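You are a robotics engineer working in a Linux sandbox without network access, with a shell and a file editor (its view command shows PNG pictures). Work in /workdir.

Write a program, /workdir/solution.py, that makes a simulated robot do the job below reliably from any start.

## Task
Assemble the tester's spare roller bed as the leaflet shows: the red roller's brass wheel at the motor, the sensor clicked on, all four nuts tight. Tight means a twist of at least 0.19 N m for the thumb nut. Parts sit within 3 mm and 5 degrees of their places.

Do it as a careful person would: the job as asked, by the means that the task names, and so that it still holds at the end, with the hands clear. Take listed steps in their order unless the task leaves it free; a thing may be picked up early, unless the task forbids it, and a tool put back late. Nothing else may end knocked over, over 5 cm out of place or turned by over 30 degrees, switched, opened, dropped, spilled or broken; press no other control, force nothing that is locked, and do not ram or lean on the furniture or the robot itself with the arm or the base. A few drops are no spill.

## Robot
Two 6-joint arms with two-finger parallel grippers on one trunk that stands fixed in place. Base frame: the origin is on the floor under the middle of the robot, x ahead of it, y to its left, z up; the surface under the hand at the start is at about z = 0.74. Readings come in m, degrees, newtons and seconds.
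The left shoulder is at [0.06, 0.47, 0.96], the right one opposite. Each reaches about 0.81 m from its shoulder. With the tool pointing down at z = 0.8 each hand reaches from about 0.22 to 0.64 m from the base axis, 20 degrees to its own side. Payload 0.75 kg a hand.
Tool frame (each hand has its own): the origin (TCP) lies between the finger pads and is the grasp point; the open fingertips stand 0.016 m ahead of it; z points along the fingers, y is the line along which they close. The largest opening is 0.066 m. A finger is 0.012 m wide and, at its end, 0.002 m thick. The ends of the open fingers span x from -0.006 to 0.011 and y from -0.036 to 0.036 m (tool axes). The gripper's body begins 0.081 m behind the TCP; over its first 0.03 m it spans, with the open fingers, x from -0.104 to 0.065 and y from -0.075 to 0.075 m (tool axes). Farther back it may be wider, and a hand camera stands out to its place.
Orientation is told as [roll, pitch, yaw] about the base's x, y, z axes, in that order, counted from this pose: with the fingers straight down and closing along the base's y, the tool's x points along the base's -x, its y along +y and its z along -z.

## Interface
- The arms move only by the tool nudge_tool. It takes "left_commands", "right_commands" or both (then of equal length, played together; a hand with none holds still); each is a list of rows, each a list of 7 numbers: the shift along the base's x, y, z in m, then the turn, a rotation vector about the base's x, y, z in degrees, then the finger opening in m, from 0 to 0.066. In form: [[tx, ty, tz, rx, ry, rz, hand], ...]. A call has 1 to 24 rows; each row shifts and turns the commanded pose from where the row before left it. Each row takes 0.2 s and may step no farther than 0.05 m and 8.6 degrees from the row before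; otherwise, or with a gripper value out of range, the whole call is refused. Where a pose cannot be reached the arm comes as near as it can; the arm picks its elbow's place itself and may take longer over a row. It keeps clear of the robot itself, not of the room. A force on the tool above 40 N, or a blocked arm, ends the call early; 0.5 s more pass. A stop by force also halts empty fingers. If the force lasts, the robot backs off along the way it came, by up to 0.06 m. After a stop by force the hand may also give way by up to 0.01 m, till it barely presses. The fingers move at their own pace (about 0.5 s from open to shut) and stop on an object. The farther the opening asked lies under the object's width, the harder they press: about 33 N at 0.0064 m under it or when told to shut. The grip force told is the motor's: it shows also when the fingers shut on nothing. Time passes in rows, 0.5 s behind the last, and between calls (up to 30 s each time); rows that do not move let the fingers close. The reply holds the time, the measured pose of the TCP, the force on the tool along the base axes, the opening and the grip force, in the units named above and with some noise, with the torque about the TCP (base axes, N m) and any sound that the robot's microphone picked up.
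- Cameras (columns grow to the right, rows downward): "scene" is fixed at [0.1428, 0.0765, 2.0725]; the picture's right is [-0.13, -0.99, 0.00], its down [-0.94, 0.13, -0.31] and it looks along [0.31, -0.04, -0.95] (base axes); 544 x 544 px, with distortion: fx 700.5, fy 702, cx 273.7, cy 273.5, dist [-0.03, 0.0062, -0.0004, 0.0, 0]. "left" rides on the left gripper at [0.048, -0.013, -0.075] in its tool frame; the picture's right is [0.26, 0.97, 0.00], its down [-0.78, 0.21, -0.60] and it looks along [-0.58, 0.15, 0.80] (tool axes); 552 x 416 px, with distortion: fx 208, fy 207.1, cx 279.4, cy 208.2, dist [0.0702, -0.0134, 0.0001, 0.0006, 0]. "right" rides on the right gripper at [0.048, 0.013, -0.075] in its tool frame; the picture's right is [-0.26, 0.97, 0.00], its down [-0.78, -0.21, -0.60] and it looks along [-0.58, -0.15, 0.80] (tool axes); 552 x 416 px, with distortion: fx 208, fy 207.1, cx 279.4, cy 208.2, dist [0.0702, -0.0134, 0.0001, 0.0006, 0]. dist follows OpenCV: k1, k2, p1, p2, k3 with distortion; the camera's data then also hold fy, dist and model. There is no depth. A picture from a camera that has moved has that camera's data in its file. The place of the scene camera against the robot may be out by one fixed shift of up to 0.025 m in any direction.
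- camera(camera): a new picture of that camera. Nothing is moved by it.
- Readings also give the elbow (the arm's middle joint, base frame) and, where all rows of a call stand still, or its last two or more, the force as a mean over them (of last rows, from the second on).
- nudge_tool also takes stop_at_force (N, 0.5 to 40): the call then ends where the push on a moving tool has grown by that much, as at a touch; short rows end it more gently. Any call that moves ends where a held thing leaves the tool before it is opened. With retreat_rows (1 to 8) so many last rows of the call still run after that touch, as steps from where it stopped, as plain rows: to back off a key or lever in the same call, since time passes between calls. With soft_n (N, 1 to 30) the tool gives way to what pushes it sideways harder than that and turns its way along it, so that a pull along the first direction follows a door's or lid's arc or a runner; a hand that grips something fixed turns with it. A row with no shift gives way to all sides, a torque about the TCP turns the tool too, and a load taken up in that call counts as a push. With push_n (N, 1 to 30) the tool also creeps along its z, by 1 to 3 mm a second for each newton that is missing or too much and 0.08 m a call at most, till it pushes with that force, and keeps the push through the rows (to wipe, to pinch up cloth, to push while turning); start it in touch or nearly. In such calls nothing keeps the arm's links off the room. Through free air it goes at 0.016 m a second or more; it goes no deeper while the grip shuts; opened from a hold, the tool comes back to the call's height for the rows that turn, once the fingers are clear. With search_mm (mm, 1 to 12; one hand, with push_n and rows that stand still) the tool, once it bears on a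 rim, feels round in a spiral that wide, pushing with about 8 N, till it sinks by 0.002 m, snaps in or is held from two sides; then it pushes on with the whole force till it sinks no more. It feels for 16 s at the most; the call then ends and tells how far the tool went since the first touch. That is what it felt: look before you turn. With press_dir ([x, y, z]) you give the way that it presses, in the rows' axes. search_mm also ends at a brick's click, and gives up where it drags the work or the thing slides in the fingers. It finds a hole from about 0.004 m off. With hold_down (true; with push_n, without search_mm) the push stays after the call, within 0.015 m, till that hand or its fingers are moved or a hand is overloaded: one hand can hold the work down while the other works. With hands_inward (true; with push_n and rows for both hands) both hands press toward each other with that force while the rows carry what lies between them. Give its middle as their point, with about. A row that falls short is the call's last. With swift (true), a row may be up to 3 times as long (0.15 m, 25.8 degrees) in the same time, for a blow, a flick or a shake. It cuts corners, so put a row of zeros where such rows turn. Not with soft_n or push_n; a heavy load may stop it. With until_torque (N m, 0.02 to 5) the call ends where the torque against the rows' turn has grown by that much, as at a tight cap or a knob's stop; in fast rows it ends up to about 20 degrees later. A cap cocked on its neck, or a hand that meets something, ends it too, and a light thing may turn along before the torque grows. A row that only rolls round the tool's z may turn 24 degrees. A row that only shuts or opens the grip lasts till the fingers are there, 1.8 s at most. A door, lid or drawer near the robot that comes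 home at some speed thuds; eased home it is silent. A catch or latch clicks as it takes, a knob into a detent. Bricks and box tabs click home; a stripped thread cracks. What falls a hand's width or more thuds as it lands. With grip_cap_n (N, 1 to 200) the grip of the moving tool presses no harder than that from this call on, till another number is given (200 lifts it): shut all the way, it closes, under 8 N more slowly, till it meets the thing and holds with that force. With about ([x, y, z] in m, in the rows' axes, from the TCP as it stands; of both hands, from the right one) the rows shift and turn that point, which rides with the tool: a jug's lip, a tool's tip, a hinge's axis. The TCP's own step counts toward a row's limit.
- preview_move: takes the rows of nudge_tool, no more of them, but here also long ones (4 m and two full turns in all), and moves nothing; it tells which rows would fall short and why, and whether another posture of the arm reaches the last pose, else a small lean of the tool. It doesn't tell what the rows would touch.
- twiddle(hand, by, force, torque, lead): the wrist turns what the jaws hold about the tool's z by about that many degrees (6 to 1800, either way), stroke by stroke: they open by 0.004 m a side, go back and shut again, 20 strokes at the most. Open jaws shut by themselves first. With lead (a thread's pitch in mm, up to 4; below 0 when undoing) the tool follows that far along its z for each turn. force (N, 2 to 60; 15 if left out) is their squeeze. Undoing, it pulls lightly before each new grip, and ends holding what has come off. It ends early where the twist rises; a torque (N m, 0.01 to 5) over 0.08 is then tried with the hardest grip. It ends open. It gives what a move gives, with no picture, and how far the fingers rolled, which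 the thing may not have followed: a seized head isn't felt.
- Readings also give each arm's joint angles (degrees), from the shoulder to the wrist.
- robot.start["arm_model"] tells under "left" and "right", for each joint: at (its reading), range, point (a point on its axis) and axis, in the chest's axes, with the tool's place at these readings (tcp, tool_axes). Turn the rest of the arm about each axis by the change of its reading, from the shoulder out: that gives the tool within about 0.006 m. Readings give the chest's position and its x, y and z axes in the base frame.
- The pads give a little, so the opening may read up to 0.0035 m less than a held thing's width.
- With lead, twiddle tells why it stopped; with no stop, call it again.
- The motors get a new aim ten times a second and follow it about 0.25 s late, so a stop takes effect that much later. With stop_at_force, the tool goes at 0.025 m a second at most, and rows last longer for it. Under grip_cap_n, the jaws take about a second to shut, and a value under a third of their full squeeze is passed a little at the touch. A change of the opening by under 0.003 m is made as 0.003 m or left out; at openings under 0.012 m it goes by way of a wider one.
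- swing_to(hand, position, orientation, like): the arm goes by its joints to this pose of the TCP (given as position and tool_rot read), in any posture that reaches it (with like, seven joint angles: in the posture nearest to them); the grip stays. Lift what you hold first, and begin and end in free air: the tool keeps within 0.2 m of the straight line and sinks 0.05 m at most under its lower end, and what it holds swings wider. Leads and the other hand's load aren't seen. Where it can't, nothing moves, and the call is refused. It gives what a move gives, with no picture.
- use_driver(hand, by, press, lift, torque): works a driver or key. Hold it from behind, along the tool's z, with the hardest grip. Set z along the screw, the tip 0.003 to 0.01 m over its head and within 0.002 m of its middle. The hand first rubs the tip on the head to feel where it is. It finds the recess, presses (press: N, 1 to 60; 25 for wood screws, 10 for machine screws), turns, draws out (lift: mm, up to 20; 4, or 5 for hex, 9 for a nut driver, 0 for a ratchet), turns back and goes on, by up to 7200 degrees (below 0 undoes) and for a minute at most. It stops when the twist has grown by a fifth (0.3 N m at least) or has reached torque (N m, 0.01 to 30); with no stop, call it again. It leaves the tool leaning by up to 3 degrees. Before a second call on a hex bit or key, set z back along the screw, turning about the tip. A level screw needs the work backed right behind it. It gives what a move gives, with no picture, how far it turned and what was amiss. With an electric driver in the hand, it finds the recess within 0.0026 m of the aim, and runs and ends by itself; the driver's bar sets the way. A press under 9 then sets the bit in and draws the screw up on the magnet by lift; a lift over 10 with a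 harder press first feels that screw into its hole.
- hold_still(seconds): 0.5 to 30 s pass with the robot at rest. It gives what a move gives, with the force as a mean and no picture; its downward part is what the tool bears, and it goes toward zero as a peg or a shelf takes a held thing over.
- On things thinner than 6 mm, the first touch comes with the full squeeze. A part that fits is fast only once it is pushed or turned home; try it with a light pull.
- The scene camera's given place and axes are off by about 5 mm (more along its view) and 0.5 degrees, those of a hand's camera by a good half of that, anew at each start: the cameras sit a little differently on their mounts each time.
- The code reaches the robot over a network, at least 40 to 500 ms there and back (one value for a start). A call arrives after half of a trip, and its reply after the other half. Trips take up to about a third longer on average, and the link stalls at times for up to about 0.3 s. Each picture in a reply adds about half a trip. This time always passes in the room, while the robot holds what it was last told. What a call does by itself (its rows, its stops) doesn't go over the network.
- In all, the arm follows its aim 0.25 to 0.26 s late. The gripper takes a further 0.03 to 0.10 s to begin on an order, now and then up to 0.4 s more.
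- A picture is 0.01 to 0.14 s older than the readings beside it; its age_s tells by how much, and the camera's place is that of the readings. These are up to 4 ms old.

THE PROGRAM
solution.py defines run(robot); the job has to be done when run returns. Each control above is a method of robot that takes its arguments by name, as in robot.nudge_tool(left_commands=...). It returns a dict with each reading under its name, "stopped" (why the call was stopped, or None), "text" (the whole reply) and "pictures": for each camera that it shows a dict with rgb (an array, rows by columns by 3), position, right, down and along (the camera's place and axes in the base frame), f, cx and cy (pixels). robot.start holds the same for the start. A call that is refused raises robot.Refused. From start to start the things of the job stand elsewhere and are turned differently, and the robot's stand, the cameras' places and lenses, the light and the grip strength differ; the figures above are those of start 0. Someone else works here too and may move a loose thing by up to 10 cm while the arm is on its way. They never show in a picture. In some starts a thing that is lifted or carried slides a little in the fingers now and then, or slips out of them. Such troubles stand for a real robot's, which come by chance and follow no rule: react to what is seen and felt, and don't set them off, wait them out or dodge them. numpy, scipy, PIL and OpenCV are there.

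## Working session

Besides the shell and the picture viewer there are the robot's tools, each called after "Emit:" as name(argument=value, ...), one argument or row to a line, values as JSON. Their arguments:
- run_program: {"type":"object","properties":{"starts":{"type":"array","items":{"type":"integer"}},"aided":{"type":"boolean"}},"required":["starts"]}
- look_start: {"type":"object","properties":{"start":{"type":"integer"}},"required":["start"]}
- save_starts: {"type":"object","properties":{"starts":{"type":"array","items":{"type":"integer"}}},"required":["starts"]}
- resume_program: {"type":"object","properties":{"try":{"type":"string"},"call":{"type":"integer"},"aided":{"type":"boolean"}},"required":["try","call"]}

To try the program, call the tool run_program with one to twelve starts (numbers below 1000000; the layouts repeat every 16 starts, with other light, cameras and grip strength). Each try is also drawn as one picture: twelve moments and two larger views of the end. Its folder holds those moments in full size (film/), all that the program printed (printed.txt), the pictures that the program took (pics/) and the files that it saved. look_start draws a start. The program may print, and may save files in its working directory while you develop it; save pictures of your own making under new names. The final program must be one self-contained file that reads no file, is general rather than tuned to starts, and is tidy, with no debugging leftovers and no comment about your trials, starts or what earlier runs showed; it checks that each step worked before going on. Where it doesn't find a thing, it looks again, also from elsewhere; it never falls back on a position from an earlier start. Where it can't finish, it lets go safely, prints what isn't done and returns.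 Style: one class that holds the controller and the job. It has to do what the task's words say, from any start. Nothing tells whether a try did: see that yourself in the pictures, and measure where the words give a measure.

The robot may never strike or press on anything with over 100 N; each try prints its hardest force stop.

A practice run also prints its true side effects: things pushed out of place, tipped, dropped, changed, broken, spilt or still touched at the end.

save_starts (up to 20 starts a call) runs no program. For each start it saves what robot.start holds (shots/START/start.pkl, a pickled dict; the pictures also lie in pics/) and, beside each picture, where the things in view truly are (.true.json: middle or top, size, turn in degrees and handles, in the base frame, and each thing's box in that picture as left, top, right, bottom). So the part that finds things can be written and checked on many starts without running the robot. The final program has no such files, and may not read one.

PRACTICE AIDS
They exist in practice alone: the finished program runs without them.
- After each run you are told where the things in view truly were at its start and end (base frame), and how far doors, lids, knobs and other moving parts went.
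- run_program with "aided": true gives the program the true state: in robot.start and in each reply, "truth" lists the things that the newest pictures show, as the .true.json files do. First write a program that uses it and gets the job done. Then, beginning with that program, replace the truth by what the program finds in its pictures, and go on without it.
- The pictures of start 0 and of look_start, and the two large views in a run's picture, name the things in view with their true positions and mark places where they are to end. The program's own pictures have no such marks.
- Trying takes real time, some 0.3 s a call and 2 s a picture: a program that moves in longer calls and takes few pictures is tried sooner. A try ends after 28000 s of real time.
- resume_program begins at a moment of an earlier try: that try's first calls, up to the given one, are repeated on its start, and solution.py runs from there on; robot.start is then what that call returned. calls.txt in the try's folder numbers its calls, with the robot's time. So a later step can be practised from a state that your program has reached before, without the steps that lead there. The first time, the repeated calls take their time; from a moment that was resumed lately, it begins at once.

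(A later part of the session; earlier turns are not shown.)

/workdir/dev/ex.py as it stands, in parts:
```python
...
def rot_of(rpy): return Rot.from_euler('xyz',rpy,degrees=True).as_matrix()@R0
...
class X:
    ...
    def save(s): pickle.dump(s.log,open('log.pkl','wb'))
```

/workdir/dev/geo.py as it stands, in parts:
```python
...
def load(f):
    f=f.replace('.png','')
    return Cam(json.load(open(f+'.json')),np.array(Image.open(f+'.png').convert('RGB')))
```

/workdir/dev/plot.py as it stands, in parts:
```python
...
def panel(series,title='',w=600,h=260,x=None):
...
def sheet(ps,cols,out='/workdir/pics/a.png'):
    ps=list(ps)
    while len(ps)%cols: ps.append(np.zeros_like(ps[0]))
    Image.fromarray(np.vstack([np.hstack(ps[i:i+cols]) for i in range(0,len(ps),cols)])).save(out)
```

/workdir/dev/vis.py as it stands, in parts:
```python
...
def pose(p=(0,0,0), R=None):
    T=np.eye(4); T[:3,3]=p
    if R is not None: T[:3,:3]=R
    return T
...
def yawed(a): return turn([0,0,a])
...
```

View /workdir/pics/a.png

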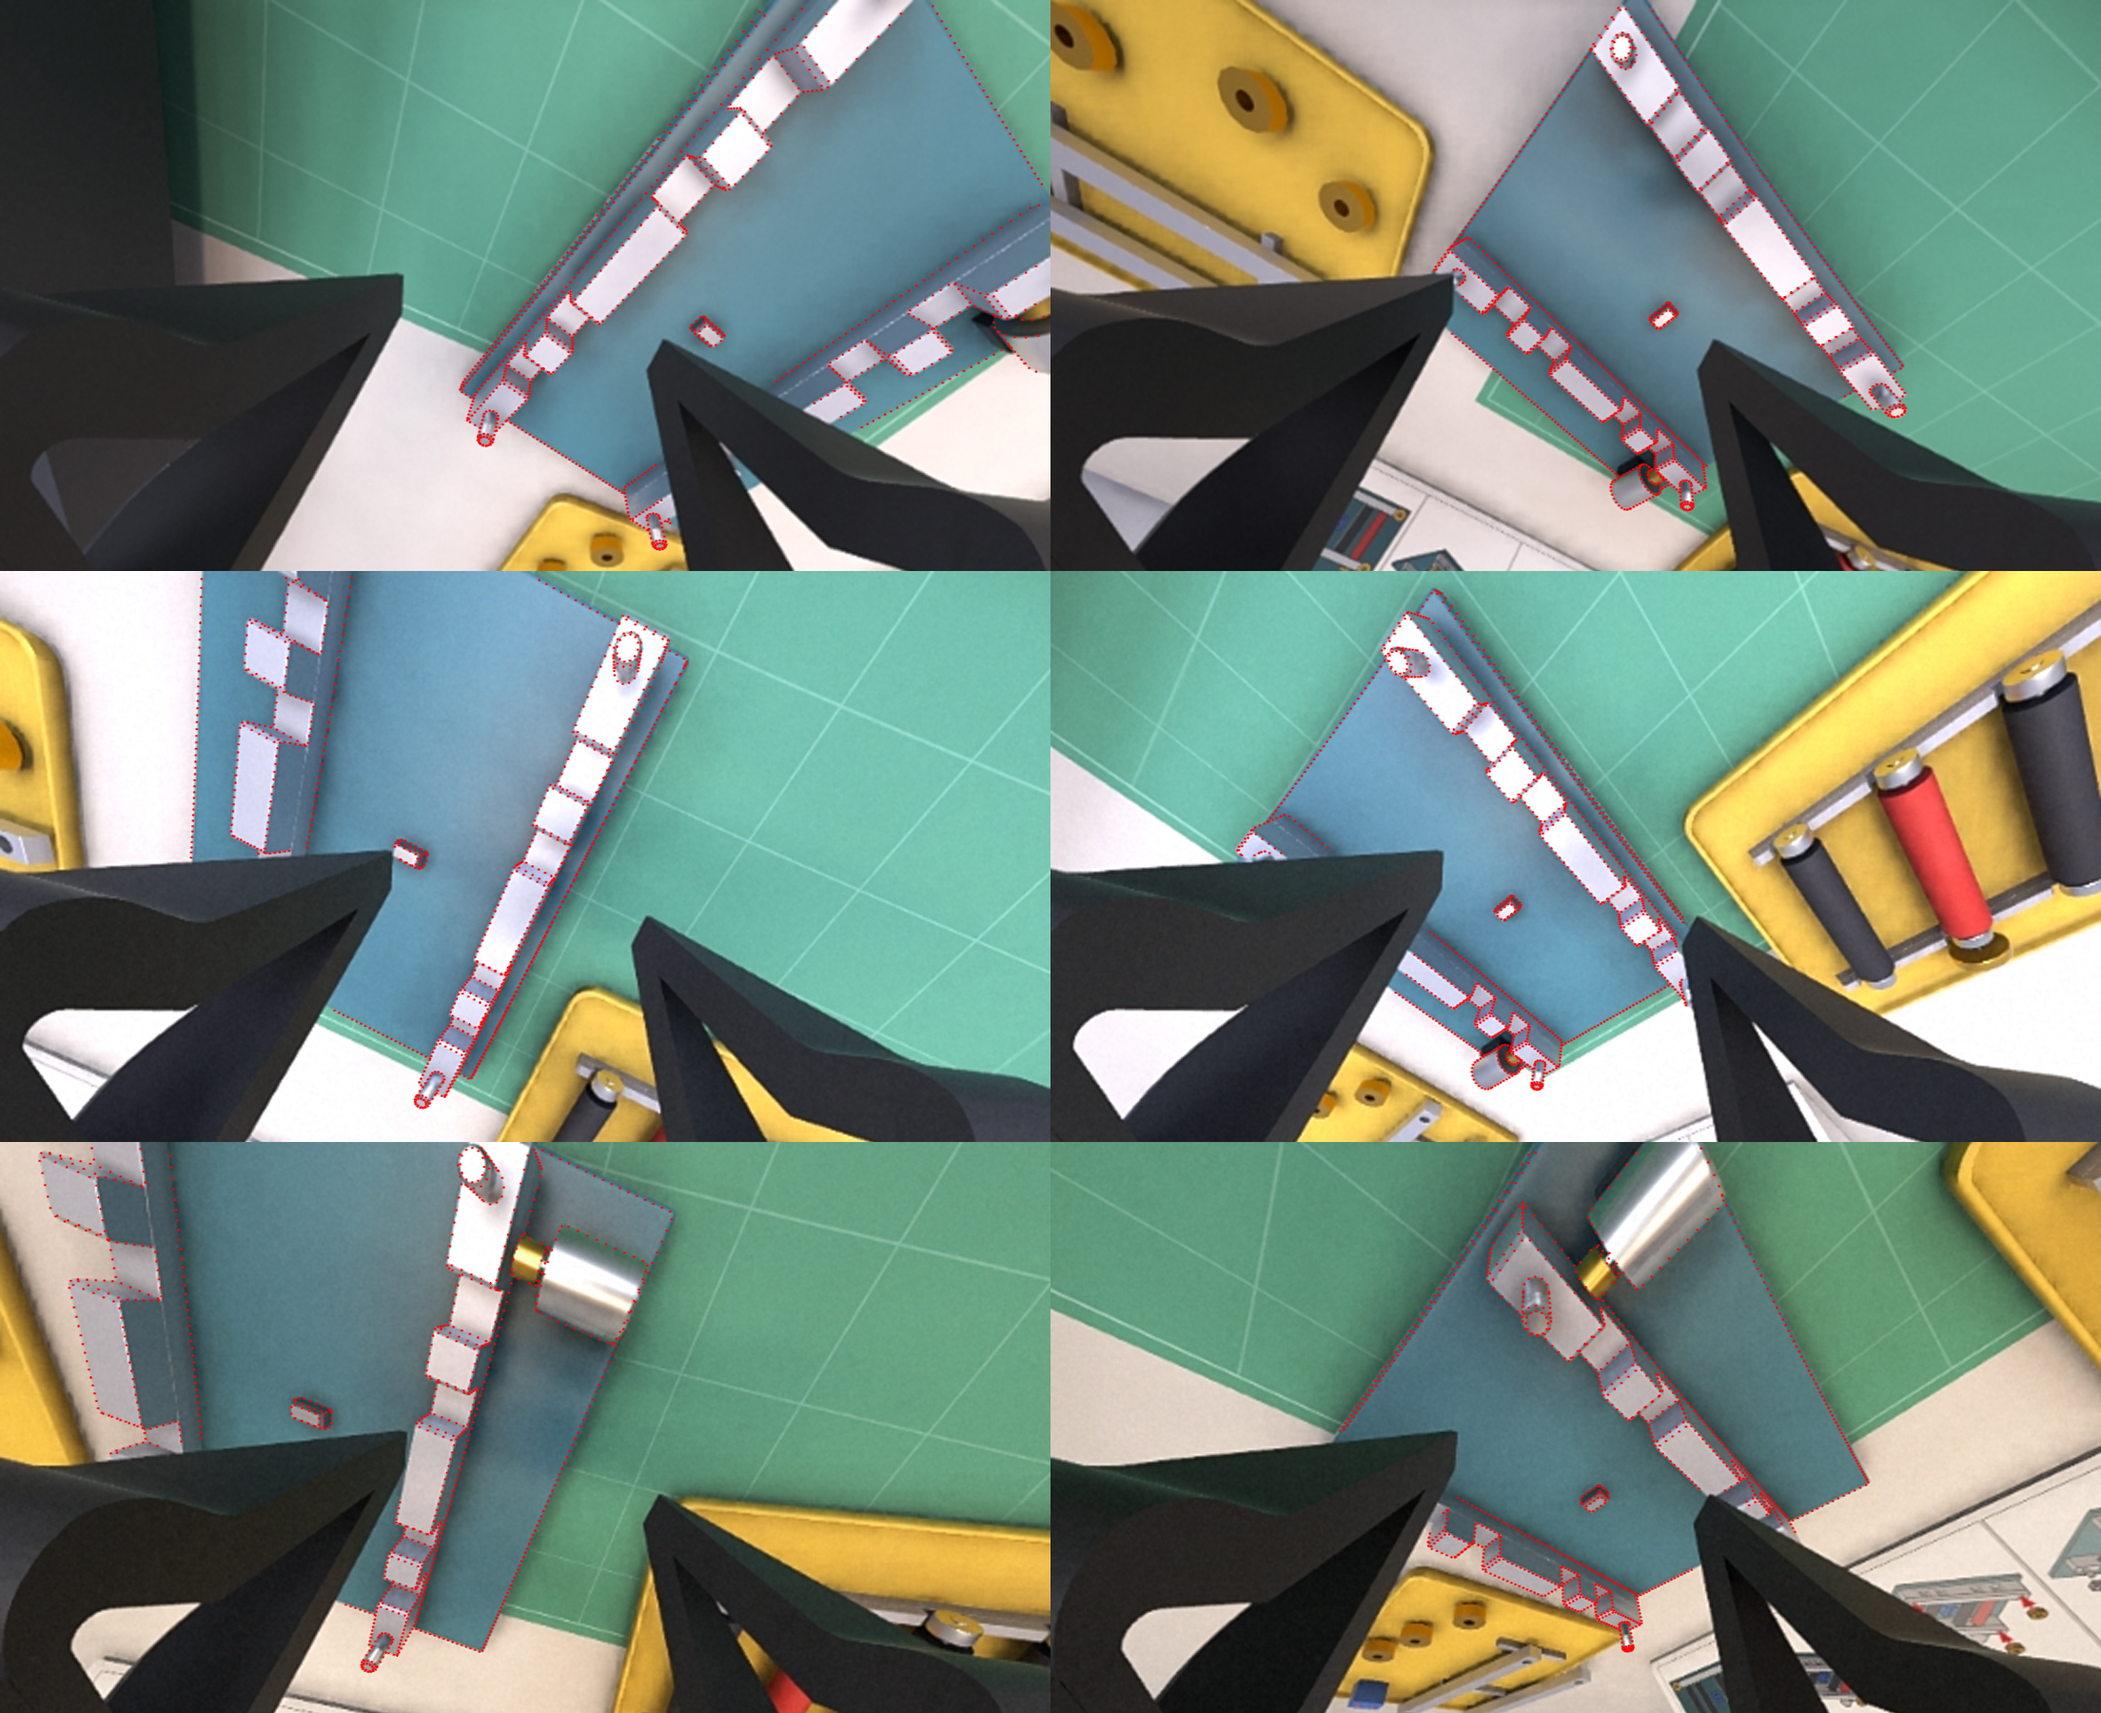

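```bash
cd /workdir; cat > dev/t10.py <<'E'
import sys,pickle,time; sys.path.insert(0,'/workdir/dev')
from vis import *; from kin import *; from plot import *
np.set_printoptions(precision=2,suppress=True,linewidth=220)
log=pickle.load(open('runs/006_start5/log.pkl','rb'))
for c,r,l in log[9:17]: print(np.array(l[c+'_position'])*1e3,l[c+'_tool_rot'],np.array(r['pictures'][c]['position'])*1e3,l[c+'_joint angles'],l['time'],r['taken'],l[c+'_force'],l[c+'_ft_torque'])
s=pickle.load(open('shots/5/start.pkl','rb')); print(s['arm_model']['right'])
K=Kin(s,'right'); fr=pickle.load(open('runs/006_start5/fr.pkl','rb')); Q=[];C=[];Tq=[];Qr=[]
for (p,R),l in fr:
    qr=np.radians(np.array(l['right_joint angles'])[J]); q=K.ik(np.array(l['right_position']),rot_of(l['right_tool_rot']),qr); Q.append(q); C.append(K.ik(p,R,q)); Qr.append(qr)
    Tq.append(K.fk(q,True)[2].T@np.r_[l['right_force'],l['right_ft_torque']])
Q,C,Qr=np.degrees(Q),np.degrees(C),np.degrees(Qr); Tq=np.array(Tq); print((Q-Qr).mean(0),(Q-Qr).std(0))
ps=[]
for j in range(6): ps+=[panel([C[:,j]-C[0,j],Q[:,j]-C[0,j]],'cmd,q %d'%j),panel([C[:,j]-Q[:,j]],'cmd-q'),panel([-Tq[:,j]],'-tau')]
sheet(ps,3)
E
python3 dev/t10.py
```

```text
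[ 267.2 -157.2  862.7] [0.0, 20.0, -0.1] [ 247.2 -143.5  948.5] [48.6, 21.8, 0.0, 101.8, 15.8, 70.6, 41.6] 33.9  [-5.3, -6.0, 1.0] [-0.2, 0.1, 0.13]
[ 268.  -156.4  862.4] [0.0, 19.9, -0.1] [ 247.6 -143.2  948.1] [48.6, 22.0, 0.0, 101.6, 15.8, 70.6, 41.6] 35.9  [-6.3, -6.2, 0.5] [-0.01, 0.04, 0.04]
[ 268.3 -156.1  862.5] [0.1, 19.9, -0.1] [ 247.8 -143.   948.1] [48.6, 22.0, 0.0, 101.5, 15.8, 70.6, 41.6] 38.0  [-2.7, -3.3, 2.0] [-0.1, 0.14, 0.01]
[ 268.5 -155.9  862.9] [0.1, 19.9, -0.1] [ 247.9 -142.7  948.2] [48.6, 22.0, 0.0, 101.4, 15.8, 70.6, 41.6] 40.0  [-2.8, -5.3, 1.4] [-0.09, 0.09, 0.04]
[ 268.7 -155.6  862.8] [0.1, 19.8, -0.1] [ 248.  -142.3  948.1] [48.6, 22.0, 0.0, 101.4, 15.8, 70.5, 41.6] 42.1  [-0.5, -1.8, 1.4] [-0.13, 0.18, 0.07]
[ 268.9 -155.4  862.7] [0.2, 19.7, -0.1] [ 248.1 -142.1  947.9] [48.6, 22.1, 0.0, 101.4, 15.8, 70.5, 41.6] 44.2  [-0.4, -1.7, 1.3] [-0.11, 0.19, 0.07]
[ 268.2 -155.9  862. ] [0.0, 20.0, -0.2] [ 248.2 -142.4  947.5] [48.6, 22.2, 0.0, 101.3, 15.8, 70.7, 41.6] 46.3  [-4.7, -5.5, 0.0] [0.13, -0.16, -0.05]
[ 268.3 -155.7  862. ] [0.0, 19.9, -0.2] [ 248.3 -142.2  947.5] [48.6, 22.2, 0.0, 101.3, 15.8, 70.7, 41.6] 48.3  [-1.9, -1.2, 1.5] [-0.04, 0.09, 0.02]
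{'at': [50.67, 9.09, 0.0, 77.1, 0.0, 94.69, 50.4], 'range': [[-175.0, 175.0], [-104.0, 70.0], [0.0, 0.0], [2.0, 178.0], [-175.0, 175.0], [-105.0, 126.0], [-175.0, 175.0]], 'point': [[0.06, -0.47, -0.0481], [0.06, -0.47, 0.0], [0.06, -0.47, 0.0], [0.1273, -0.3878, 0.2868], [0.2538, -0.2335, 0.3001], [0.317, -0.1563, 0.3068], [0.316, -0.1576, 0.202]], 'axis': [[0.0, 0.0, 1.0], [-0.7735, 0.6338, 0.0], [0.0, 0.0, 0.0], [-0.7735, 0.6338, 0.0], [0.6324, 0.7718, 0.0664], [-0.7735, 0.6338, -0.0001], [-0.0097, -0.012, -0.9999]], 'slides': [False, False, False, False, False, False, False], 'tcp': [0.3152, -0.1587, 0.107], 'tool_axes': [[-1.0, -0.0039, 0.009], [-0.004, 0.9999, -0.012], [-0.0089, -0.012, -0.9999]]}
[ 0.02 -0.01  0.01  0.02 -0.    0.02] [0.03 0.04 0.05 0.04 0.06 0.05]
```

View /workdir/pics/a.png

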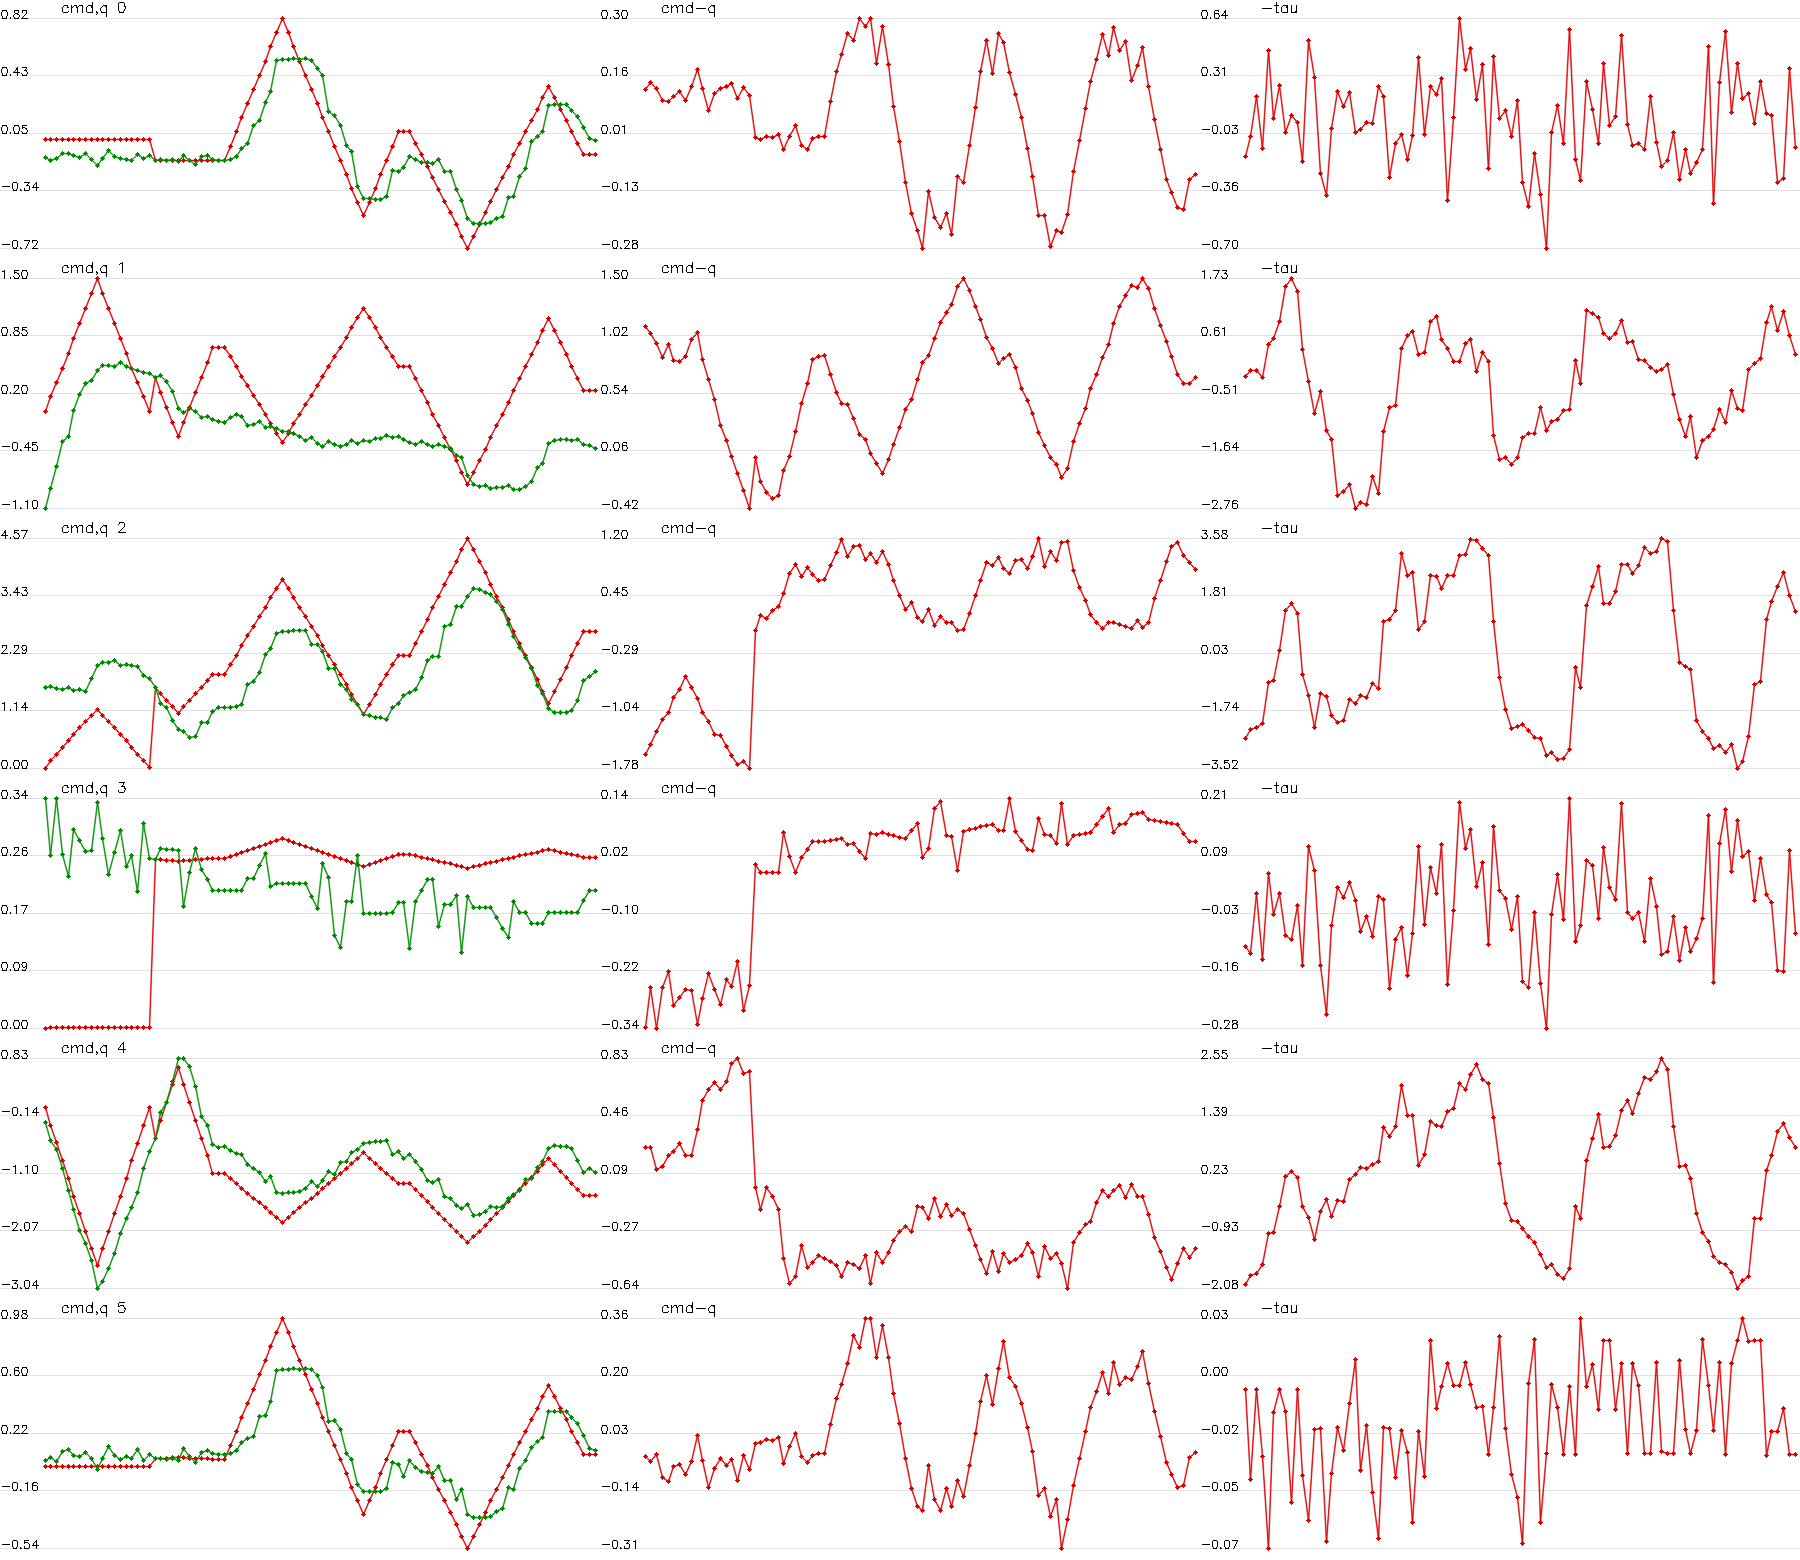

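```bash
cd /workdir; cat > dev/lay.py <<'E'
import json,numpy as np,cv2,glob
from PIL import Image
def truth(st):
    t=json.load(open(f'shots/{st}/pics/000_scene.true.json')); return t if isinstance(t,list) else t.get('things',t)
def draw(tr,title='',extra=None):
    im=np.full((440,640,3),255,np.uint8); P=lambda x,y:np.stack([320-np.asarray(y)*520,440-(np.asarray(x)-0.02)*520],-1).astype(np.int32)
    for s in(1,-1): cv2.circle(im,tuple(P(0.06,0.47*s)),int(0.585*520),(200,200,200))
    cv2.line(im,tuple(P(0.178,1)),tuple(P(0.178,-1)),(0,0,0))
    def box(c,s,yaw,col):
        a=np.radians(yaw); R=np.array([[np.cos(a),-np.sin(a)],[np.sin(a),np.cos(a)]]); q=np.array([(1,1),(1,-1),(-1,-1),(-1,1)])*np.array(s[:2])/2@R.T+c[:2]
        cv2.polylines(im,[P(q[:,0],q[:,1])],True,col,1,cv2.LINE_AA); return R
    for o in tr:
        if 'size' not in o: continue
        n=o['name']; col=(200,160,0) if 'tray' in n else (0,0,255) if 'sensor' in n else (255,0,0) if 'drive' in n else (0,120,120) if 'frame' in n else (0,0,0)
        R=box(np.array(o['centre']),o['size'],o['yaw'],col)
        if 'frame' in n:
            for p in[(98,61),(98,-61),(-98,61),(-98,-61),(-86,97)]:
                q=R@(np.array(p)-[0,18.5])*1e-3+o['centre'][:2]; cv2.circle(im,tuple(P(*q)),2 if p[1]!=97 else 6,col,-1)
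    if extra: extra(im,P)
    cv2.putText(im,title,(4,14),0,.5,(255,0,255)); return im
if __name__=='__main__':
    ims=[draw(truth(s),str(s))[:,60:600] for s in range(16)]
    Image.fromarray(np.vstack([np.hstack(ims[i:i+4]) for i in range(0,16,4)])).save('pics/a.png')
E
python3 dev/lay.py
```

```text
(no output)
```

View /workdir/pics/a.png

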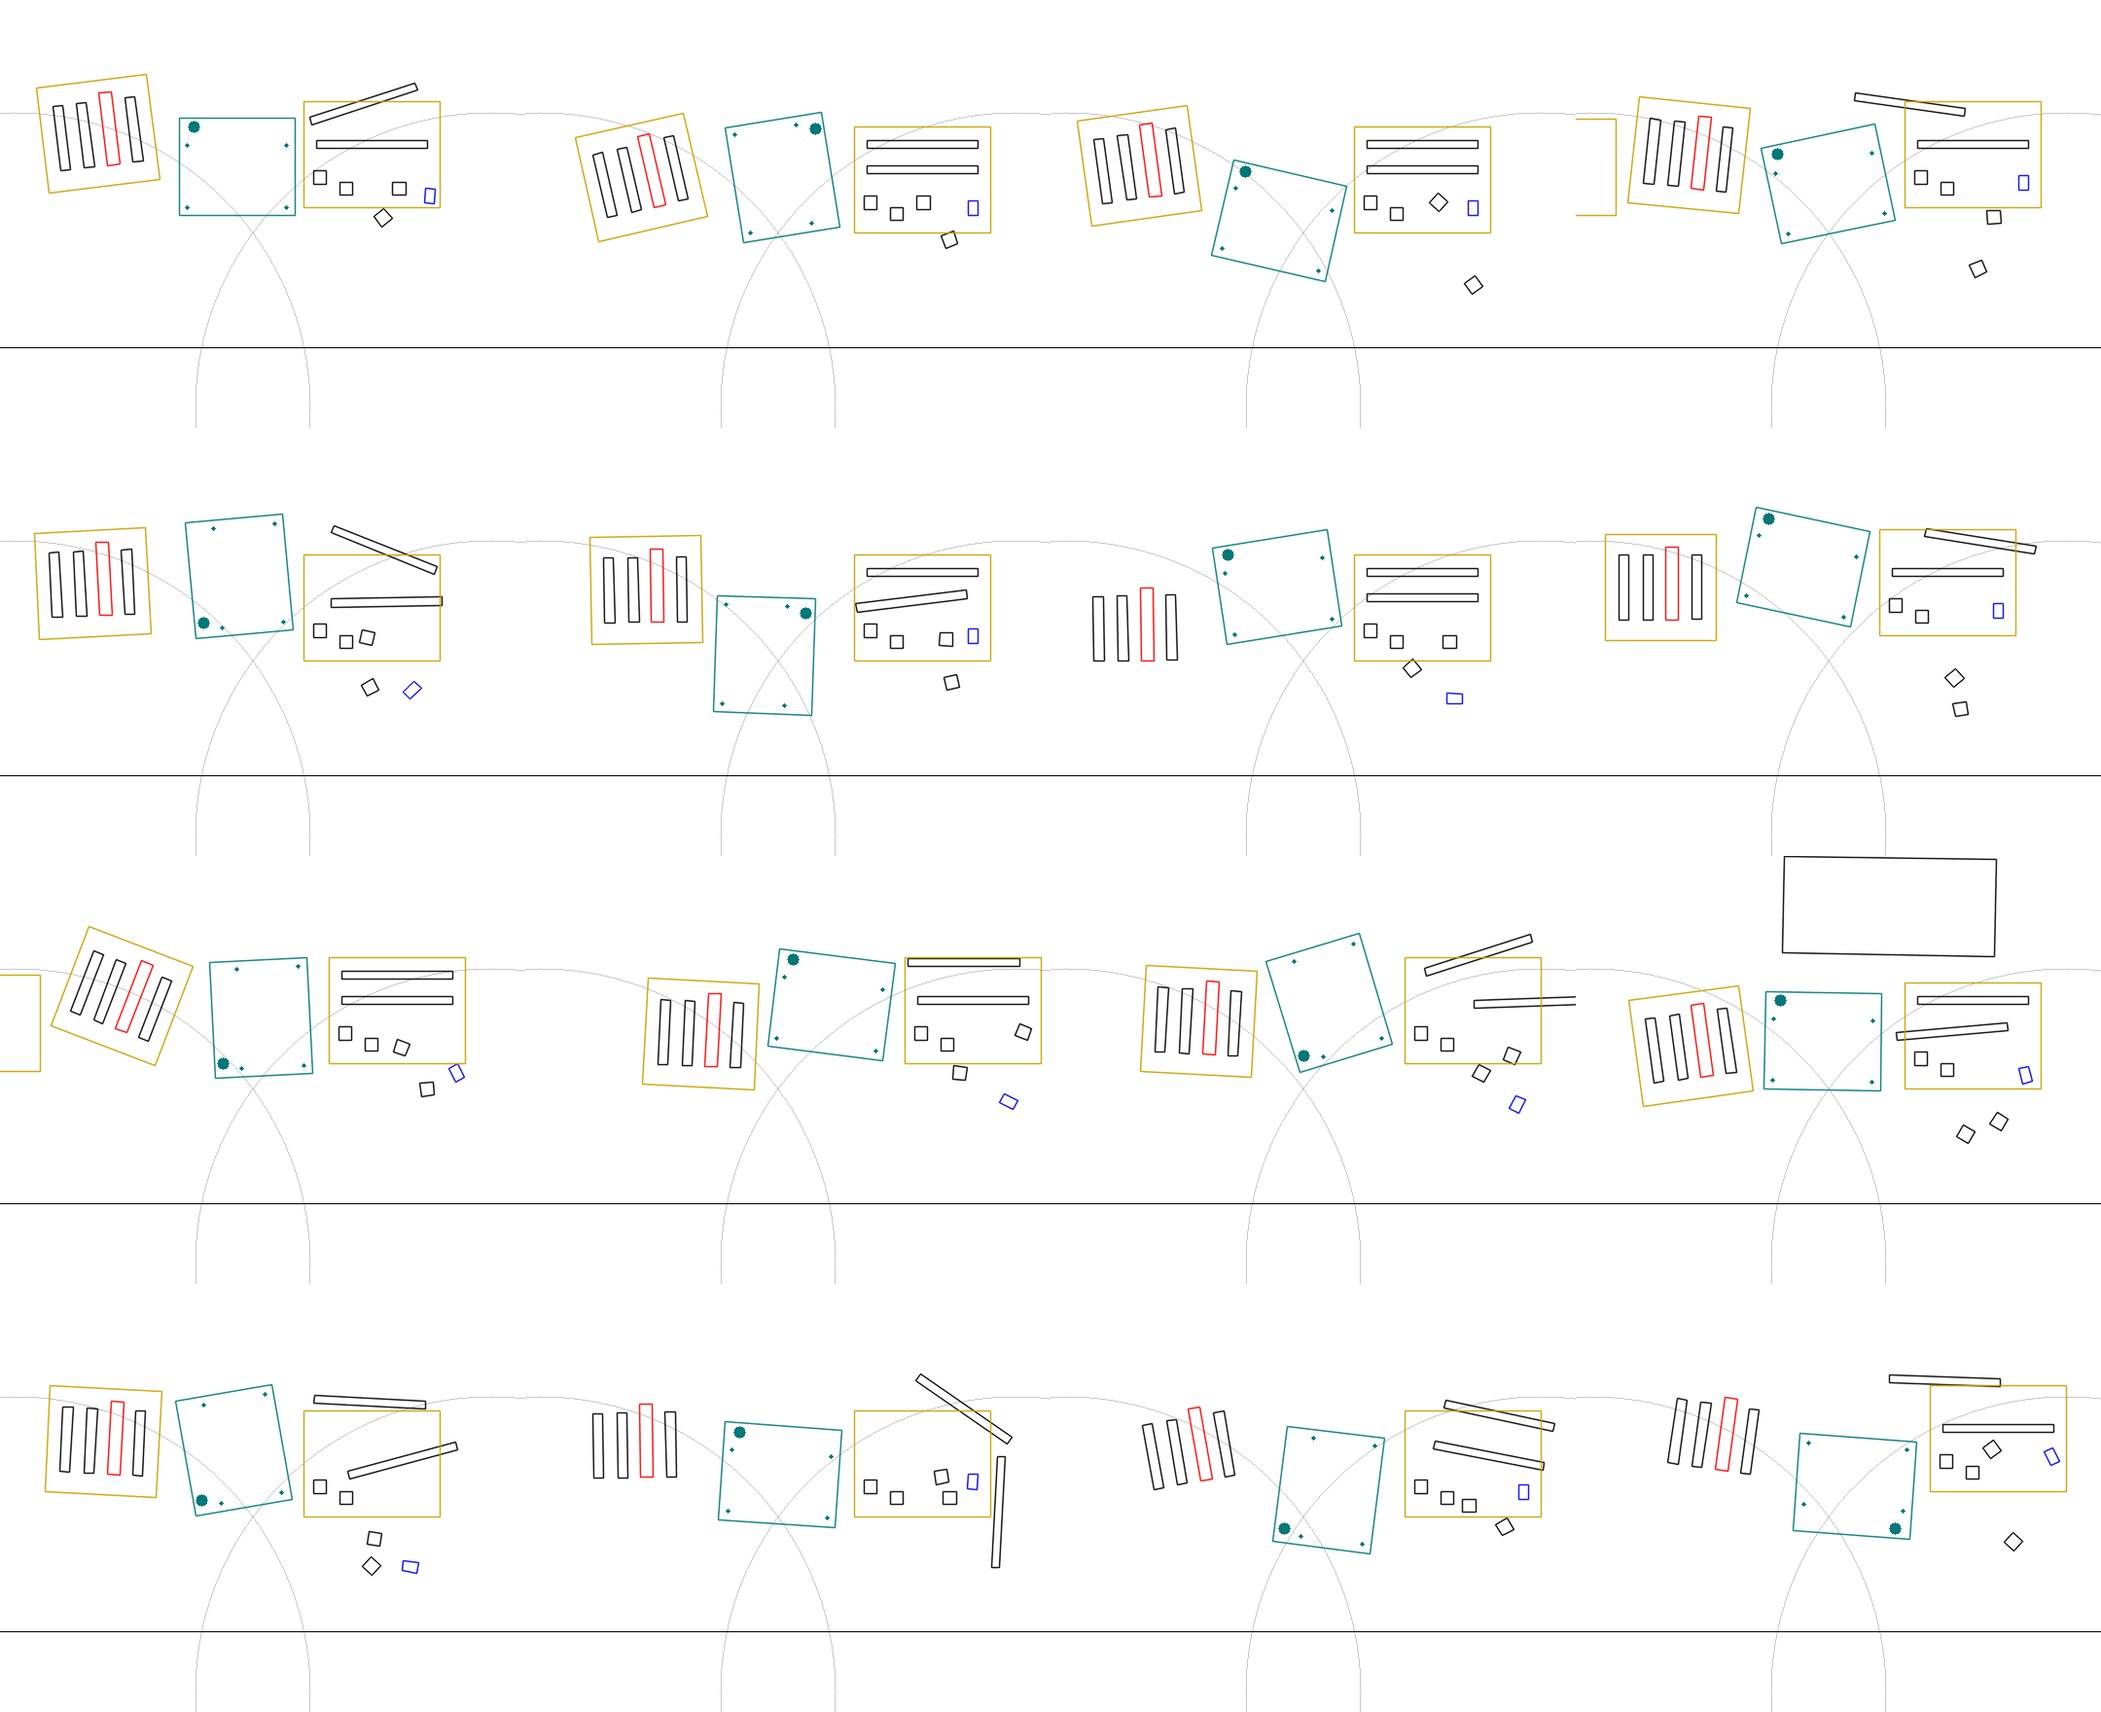

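```bash
cd /workdir; cat > dev/ctl.py <<'E'
from vis import *
JOINTS=[0,1,3,4,5,6]
DOWN=np.diag([-1.,1,-1])
def turn(v): return cv2.Rodrigues(np.asarray(v,float))[0]
def forward(arm,q):
    R,t=np.eye(3),np.zeros(3); axes=[];points=[]
    for axis,point,angle in zip(arm.axes,arm.points,q-arm.zero):
        axes.append(R@axis);points.append(R@point+t)
        R=R@turn(axis*angle); t=points[-1]-R@point
    T=pose(t,R)@arm.home
    return T,np.vstack([np.cross(axes,T[:3,3]-points).T,np.transpose(axes)])
def gap(A,B): return np.r_[B[:3,3]-A[:3,3],Rotation.from_matrix(B[:3,:3]@A[:3,:3].T).as_rotvec()]
def inverse(arm,goal,q):
    q=q.copy()
    for _ in range(40):
        T,J=forward(arm,q); e=gap(T,goal)
        if np.abs(e).max()<1e-6: break
        d=np.linalg.solve(J.T@J+1e-6*np.eye(6),J.T@e); q+=d*min(1,0.4/np.abs(d).max())
    return q
class Ctl:
    SLACK=np.radians([0.2,0.8,0.45,0.1,0.28,0.2])
    def __init__(s,robot):
        s.robot=robot; s.arms={}; s.log=[]
        for name in('left','right'):
            m=robot.start['arm_model'][name]; o=np.array(robot.start['chest position'])
            axes=np.array(m['axis'])[JOINTS]; u,_,vt=np.linalg.svd(np.array(m['tool_axes']).T)
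            s.arms[name]=NS(name=name,zero=np.radians(m['at'])[JOINTS],points=np.array(m['point'])[JOINTS]+o,axes=axes/np.linalg.norm(axes,axis=1)[:,None],home=pose(m['tcp']+o,u@vt),sag=np.zeros(6),opening=0.066)
        s.read(robot.start)
        for a in s.arms.values(): a.aim=a.q.copy()
    def read(s,reply):
        s.last=reply
        for n,a in s.arms.items():
            T=pose(reply[n+'_position'],Rotation.from_euler('xyz',reply[n+'_tool_rot'],degrees=True).as_matrix()@DOWN)
            a.q=inverse(a,T,np.radians(reply[n+'_joint angles'])[JOINTS]); a.T=T
    def send(s,a,aims,**k):
        rows=[]; A=forward(a,a.aim)[0]
        for q in aims:
            B=forward(a,q)[0]; e=gap(A,B); n=int(max(np.linalg.norm(e[:3])/0.048,np.linalg.norm(e[3:])/0.147))+1
            rows+=[[*(e[:3]/n).tolist(),*np.degrees(e[3:]/n).tolist(),a.opening]]*n; A=B
        a.aim=aims[-1].copy()
        for i in range(0,len(rows),24):
            s.read(s.robot.nudge_tool(**{a.name+'_commands':rows[i:i+24]},**k))
            if s.last['stopped']: a.aim=a.q.copy(); print(s.last['stopped']); return False
        return True
    def move(s,a,goal,step=0.03,tag=''):
        q0=a.q.copy(); q1=inverse(a,goal,q0); p0=a.T[:3,3]
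        n=int(max(np.linalg.norm(goal[:3,3]-p0)/step,np.abs(q1-q0).max()/0.12))+1
        path=[q0]
        for t in np.arange(1,n+1)/n:
            q=q0+t*(q1-q0); T=forward(a,q)[0]; T[:3,3]=p0+t*(goal[:3,3]-p0); path.append(inverse(a,T,q))
        way=np.clip(np.diff(path,axis=0)*n/np.radians(0.04),-1,1); lead=way*s.SLACK
        aims=[q0+lead[0]]+list(path[1:]+lead)+[q1+lead[-1],q1]
        sag=a.sag.copy(); ok=s.send(a,np.array(aims)+a.sag)
        s.log.append(dict(arm=a.name,q0=q0,q1=q1,q=a.q.copy(),sag=sag,way=way[-1],n=n,err=gap(goal,a.T),tag=tag,F=s.last[a.name+'_force'],t=s.last['time']))
        if ok: a.sag=a.sag+(q1-a.q)
E
cat > solution.py <<'E'
import sys,pickle; sys.path.insert(0,'/workdir/dev')
from ctl import *
def run(robot):
    c=Ctl(robot); rng=np.random.default_rng(0)
    c.move(c.arms['left'],pose([0.3,0.45,1.0],DOWN))
    a=c.arms['right']
    for k in range(9):
        r=rng.uniform(0.33,0.585); h=np.radians(rng.uniform(15,70)); p=np.array([0.06+r*np.cos(h),-0.47+r*np.sin(h),0.88])
        R=yawed(h+rng.uniform(-1.5,1.5))@DOWN
        for i in range(3): c.move(a,pose(p,R),tag='far%d'%i)
        for i in range(2):
            p=p+[*rng.normal(0,0.002,2),0]
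            for j in range(2): c.move(a,pose(p,R),tag='side%d'%j)
        for i in range(3): p=p-[0,0,0.008]; c.move(a,pose(p,R),0.005,tag='down%d'%i)
        T=a.T; c.read(robot.hold_still(seconds=4)); print(np.round(gap(T,a.T)[:3]*1e3,1))
    pickle.dump(c.log,open('log.pkl','wb'))
E
```

```text
(no output)
```

Emit:
run_program(
  starts=[2,7],
)

```text
start 2: the program ran to its end; ended at 223 s after 101 calls; force stops 0; side effects: none; picture: runs/007_start2/film.png
truly, at the start (base frame, m): roller bed frame middle [0.43, 0.048, 0.77], turned -103.0 degrees; drive roller middle [0.549, 0.302, 0.759], turned -82.0 degrees; idle roller middle [0.528, 0.396, 0.759], turned -82.0 degrees; idle roller middle [0.535, 0.349, 0.759], turned -82.0 degrees; idle roller middle [0.548, 0.254, 0.759], turned -82.0 degrees; clamp bar middle [0.53, -0.235, 0.758], turned -90.0 degrees; clamp bar middle [0.58, -0.235, 0.758], turned -90.0 degrees; speed sensor middle [0.455, -0.335, 0.756], turned -90.0 degrees; thumb nut middle [0.465, -0.133, 0.751], turned 90.0 degrees; thumb nut middle [0.443, -0.185, 0.751], turned 90.0 degrees; thumb nut middle [0.467, -0.268, 0.751], turned 48.0 degrees; thumb nut middle [0.303, -0.337, 0.747], turned -54.0 degrees; clamp tray middle [0.51, -0.235, 0.746], turned -90.0 degrees; roller tray middle [0.538, 0.324, 0.748], turned -82.0 degrees
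truly, at the end (base frame, m): roller bed frame middle [0.43, 0.048, 0.77], turned -103.0 degrees; drive roller middle [0.549, 0.302, 0.759], turned -82.0 degrees; idle roller middle [0.528, 0.396, 0.759], turned -82.0 degrees; idle roller middle [0.535, 0.349, 0.759], turned -82.0 degrees; idle roller middle [0.548, 0.254, 0.759], turned -82.0 degrees; clamp bar middle [0.53, -0.235, 0.758], turned -90.0 degrees; clamp bar middle [0.58, -0.235, 0.758], turned -90.0 degrees; speed sensor middle [0.455, -0.335, 0.756], turned -90.0 degrees; thumb nut middle [0.465, -0.133, 0.751], turned 90.0 degrees; thumb nut middle [0.443, -0.185, 0.751], turned 90.0 degrees; thumb nut middle [0.467, -0.268, 0.751], turned 48.0 degrees; thumb nut middle [0.303, -0.337, 0.747], turned -54.0 degrees; clamp tray middle [0.51, -0.235, 0.746], turned -90.0 degrees; playmat middle [0.486, 0.562, 0.76], its own corners [[0.415, 0.656, 0.745], [0.433, 0.478, 0.746], [0.558, 0.467, 0.778], [0.546, 0.656, 0.745]], 29% lying open; mat tray middle [0.485, 0.565, 0.757], turned -90.0 degrees; roller tray middle [0.538, 0.324, 0.748], turned -82.0 degrees
[ 0.8 -0.1  0.7]
[0.2 0.2 0.8]
[0.3 0.2 0.1]
[-0.1  0.6  0.7]
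[-0.1 -0.1  0.2]
[0.6 0.5 0.4]
[0.5 0.4 0.9]
[0.2 0.2 0.7]
[0.2 0.3 0.5]

start 7: the program ran to its end; ended at 211 s after 101 calls; force stops 0; side effects: none; picture: runs/007_start7/film.png
truly, at the start (base frame, m): roller bed frame middle [0.591, 0.05, 0.77], turned -102.0 degrees; drive roller middle [0.559, 0.309, 0.759], turned -90.0 degrees; idle roller middle [0.551, 0.405, 0.759], turned -90.0 degrees; idle roller middle [0.551, 0.357, 0.759], turned -90.0 degrees; idle roller middle [0.552, 0.261, 0.759], turned -90.0 degrees; clamp bar middle [0.58, -0.235, 0.758], turned -90.0 degrees; clamp bar middle [0.642, -0.3, 0.758], turned -99.0 degrees; speed sensor middle [0.505, -0.335, 0.756], turned -90.0 degrees; thumb nut middle [0.515, -0.133, 0.751], turned 90.0 degrees; thumb nut middle [0.493, -0.185, 0.751], turned 90.0 degrees; thumb nut middle [0.372, -0.249, 0.747], turned 130.0 degrees; thumb nut middle [0.31, -0.261, 0.747], turned 9.0 degrees; clamp tray middle [0.56, -0.235, 0.746], turned -90.0 degrees; roller tray middle [0.551, 0.332, 0.748], turned -90.0 degrees
truly, at the end (base frame, m): roller bed frame middle [0.591, 0.05, 0.77], turned -102.0 degrees; drive roller middle [0.559, 0.309, 0.759], turned -90.0 degrees; idle roller middle [0.551, 0.405, 0.759], turned -90.0 degrees; idle roller middle [0.551, 0.357, 0.759], turned -90.0 degrees; idle roller middle [0.552, 0.261, 0.759], turned -90.0 degrees; clamp bar middle [0.58, -0.235, 0.758], turned -90.0 degrees; clamp bar middle [0.642, -0.3, 0.758], turned -99.0 degrees; speed sensor middle [0.505, -0.335, 0.756], turned -90.0 degrees; thumb nut middle [0.515, -0.133, 0.751], turned 90.0 degrees; thumb nut middle [0.493, -0.185, 0.751], turned 90.0 degrees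; thumb nut middle [0.372, -0.249, 0.747], turned 130.0 degrees; thumb nut middle [0.31, -0.261, 0.747], turned 9.0 degrees; clamp tray middle [0.56, -0.235, 0.746], turned -90.0 degrees; playmat middle [0.536, 0.562, 0.76], its own corners [[0.465, 0.656, 0.745], [0.483, 0.478, 0.746], [0.608, 0.467, 0.778], [0.596, 0.656, 0.745]], 29% lying open; mat tray middle [0.535, 0.565, 0.757], turned -90.0 degrees; roller tray middle [0.551, 0.332, 0.748], turned -90.0 degrees
[0.7 0.6 0.6]
[-0.3  0.   0.7]
[0.3 0.1 0.3]
[0.3 0.3 0.5]
[0.1 0.2 0.2]
[ 0.1 -0.3  0.4]
[0.5 0.2 0.4]
[0.4 0.4 0.2]
[0.3 0.6 0.8]
```

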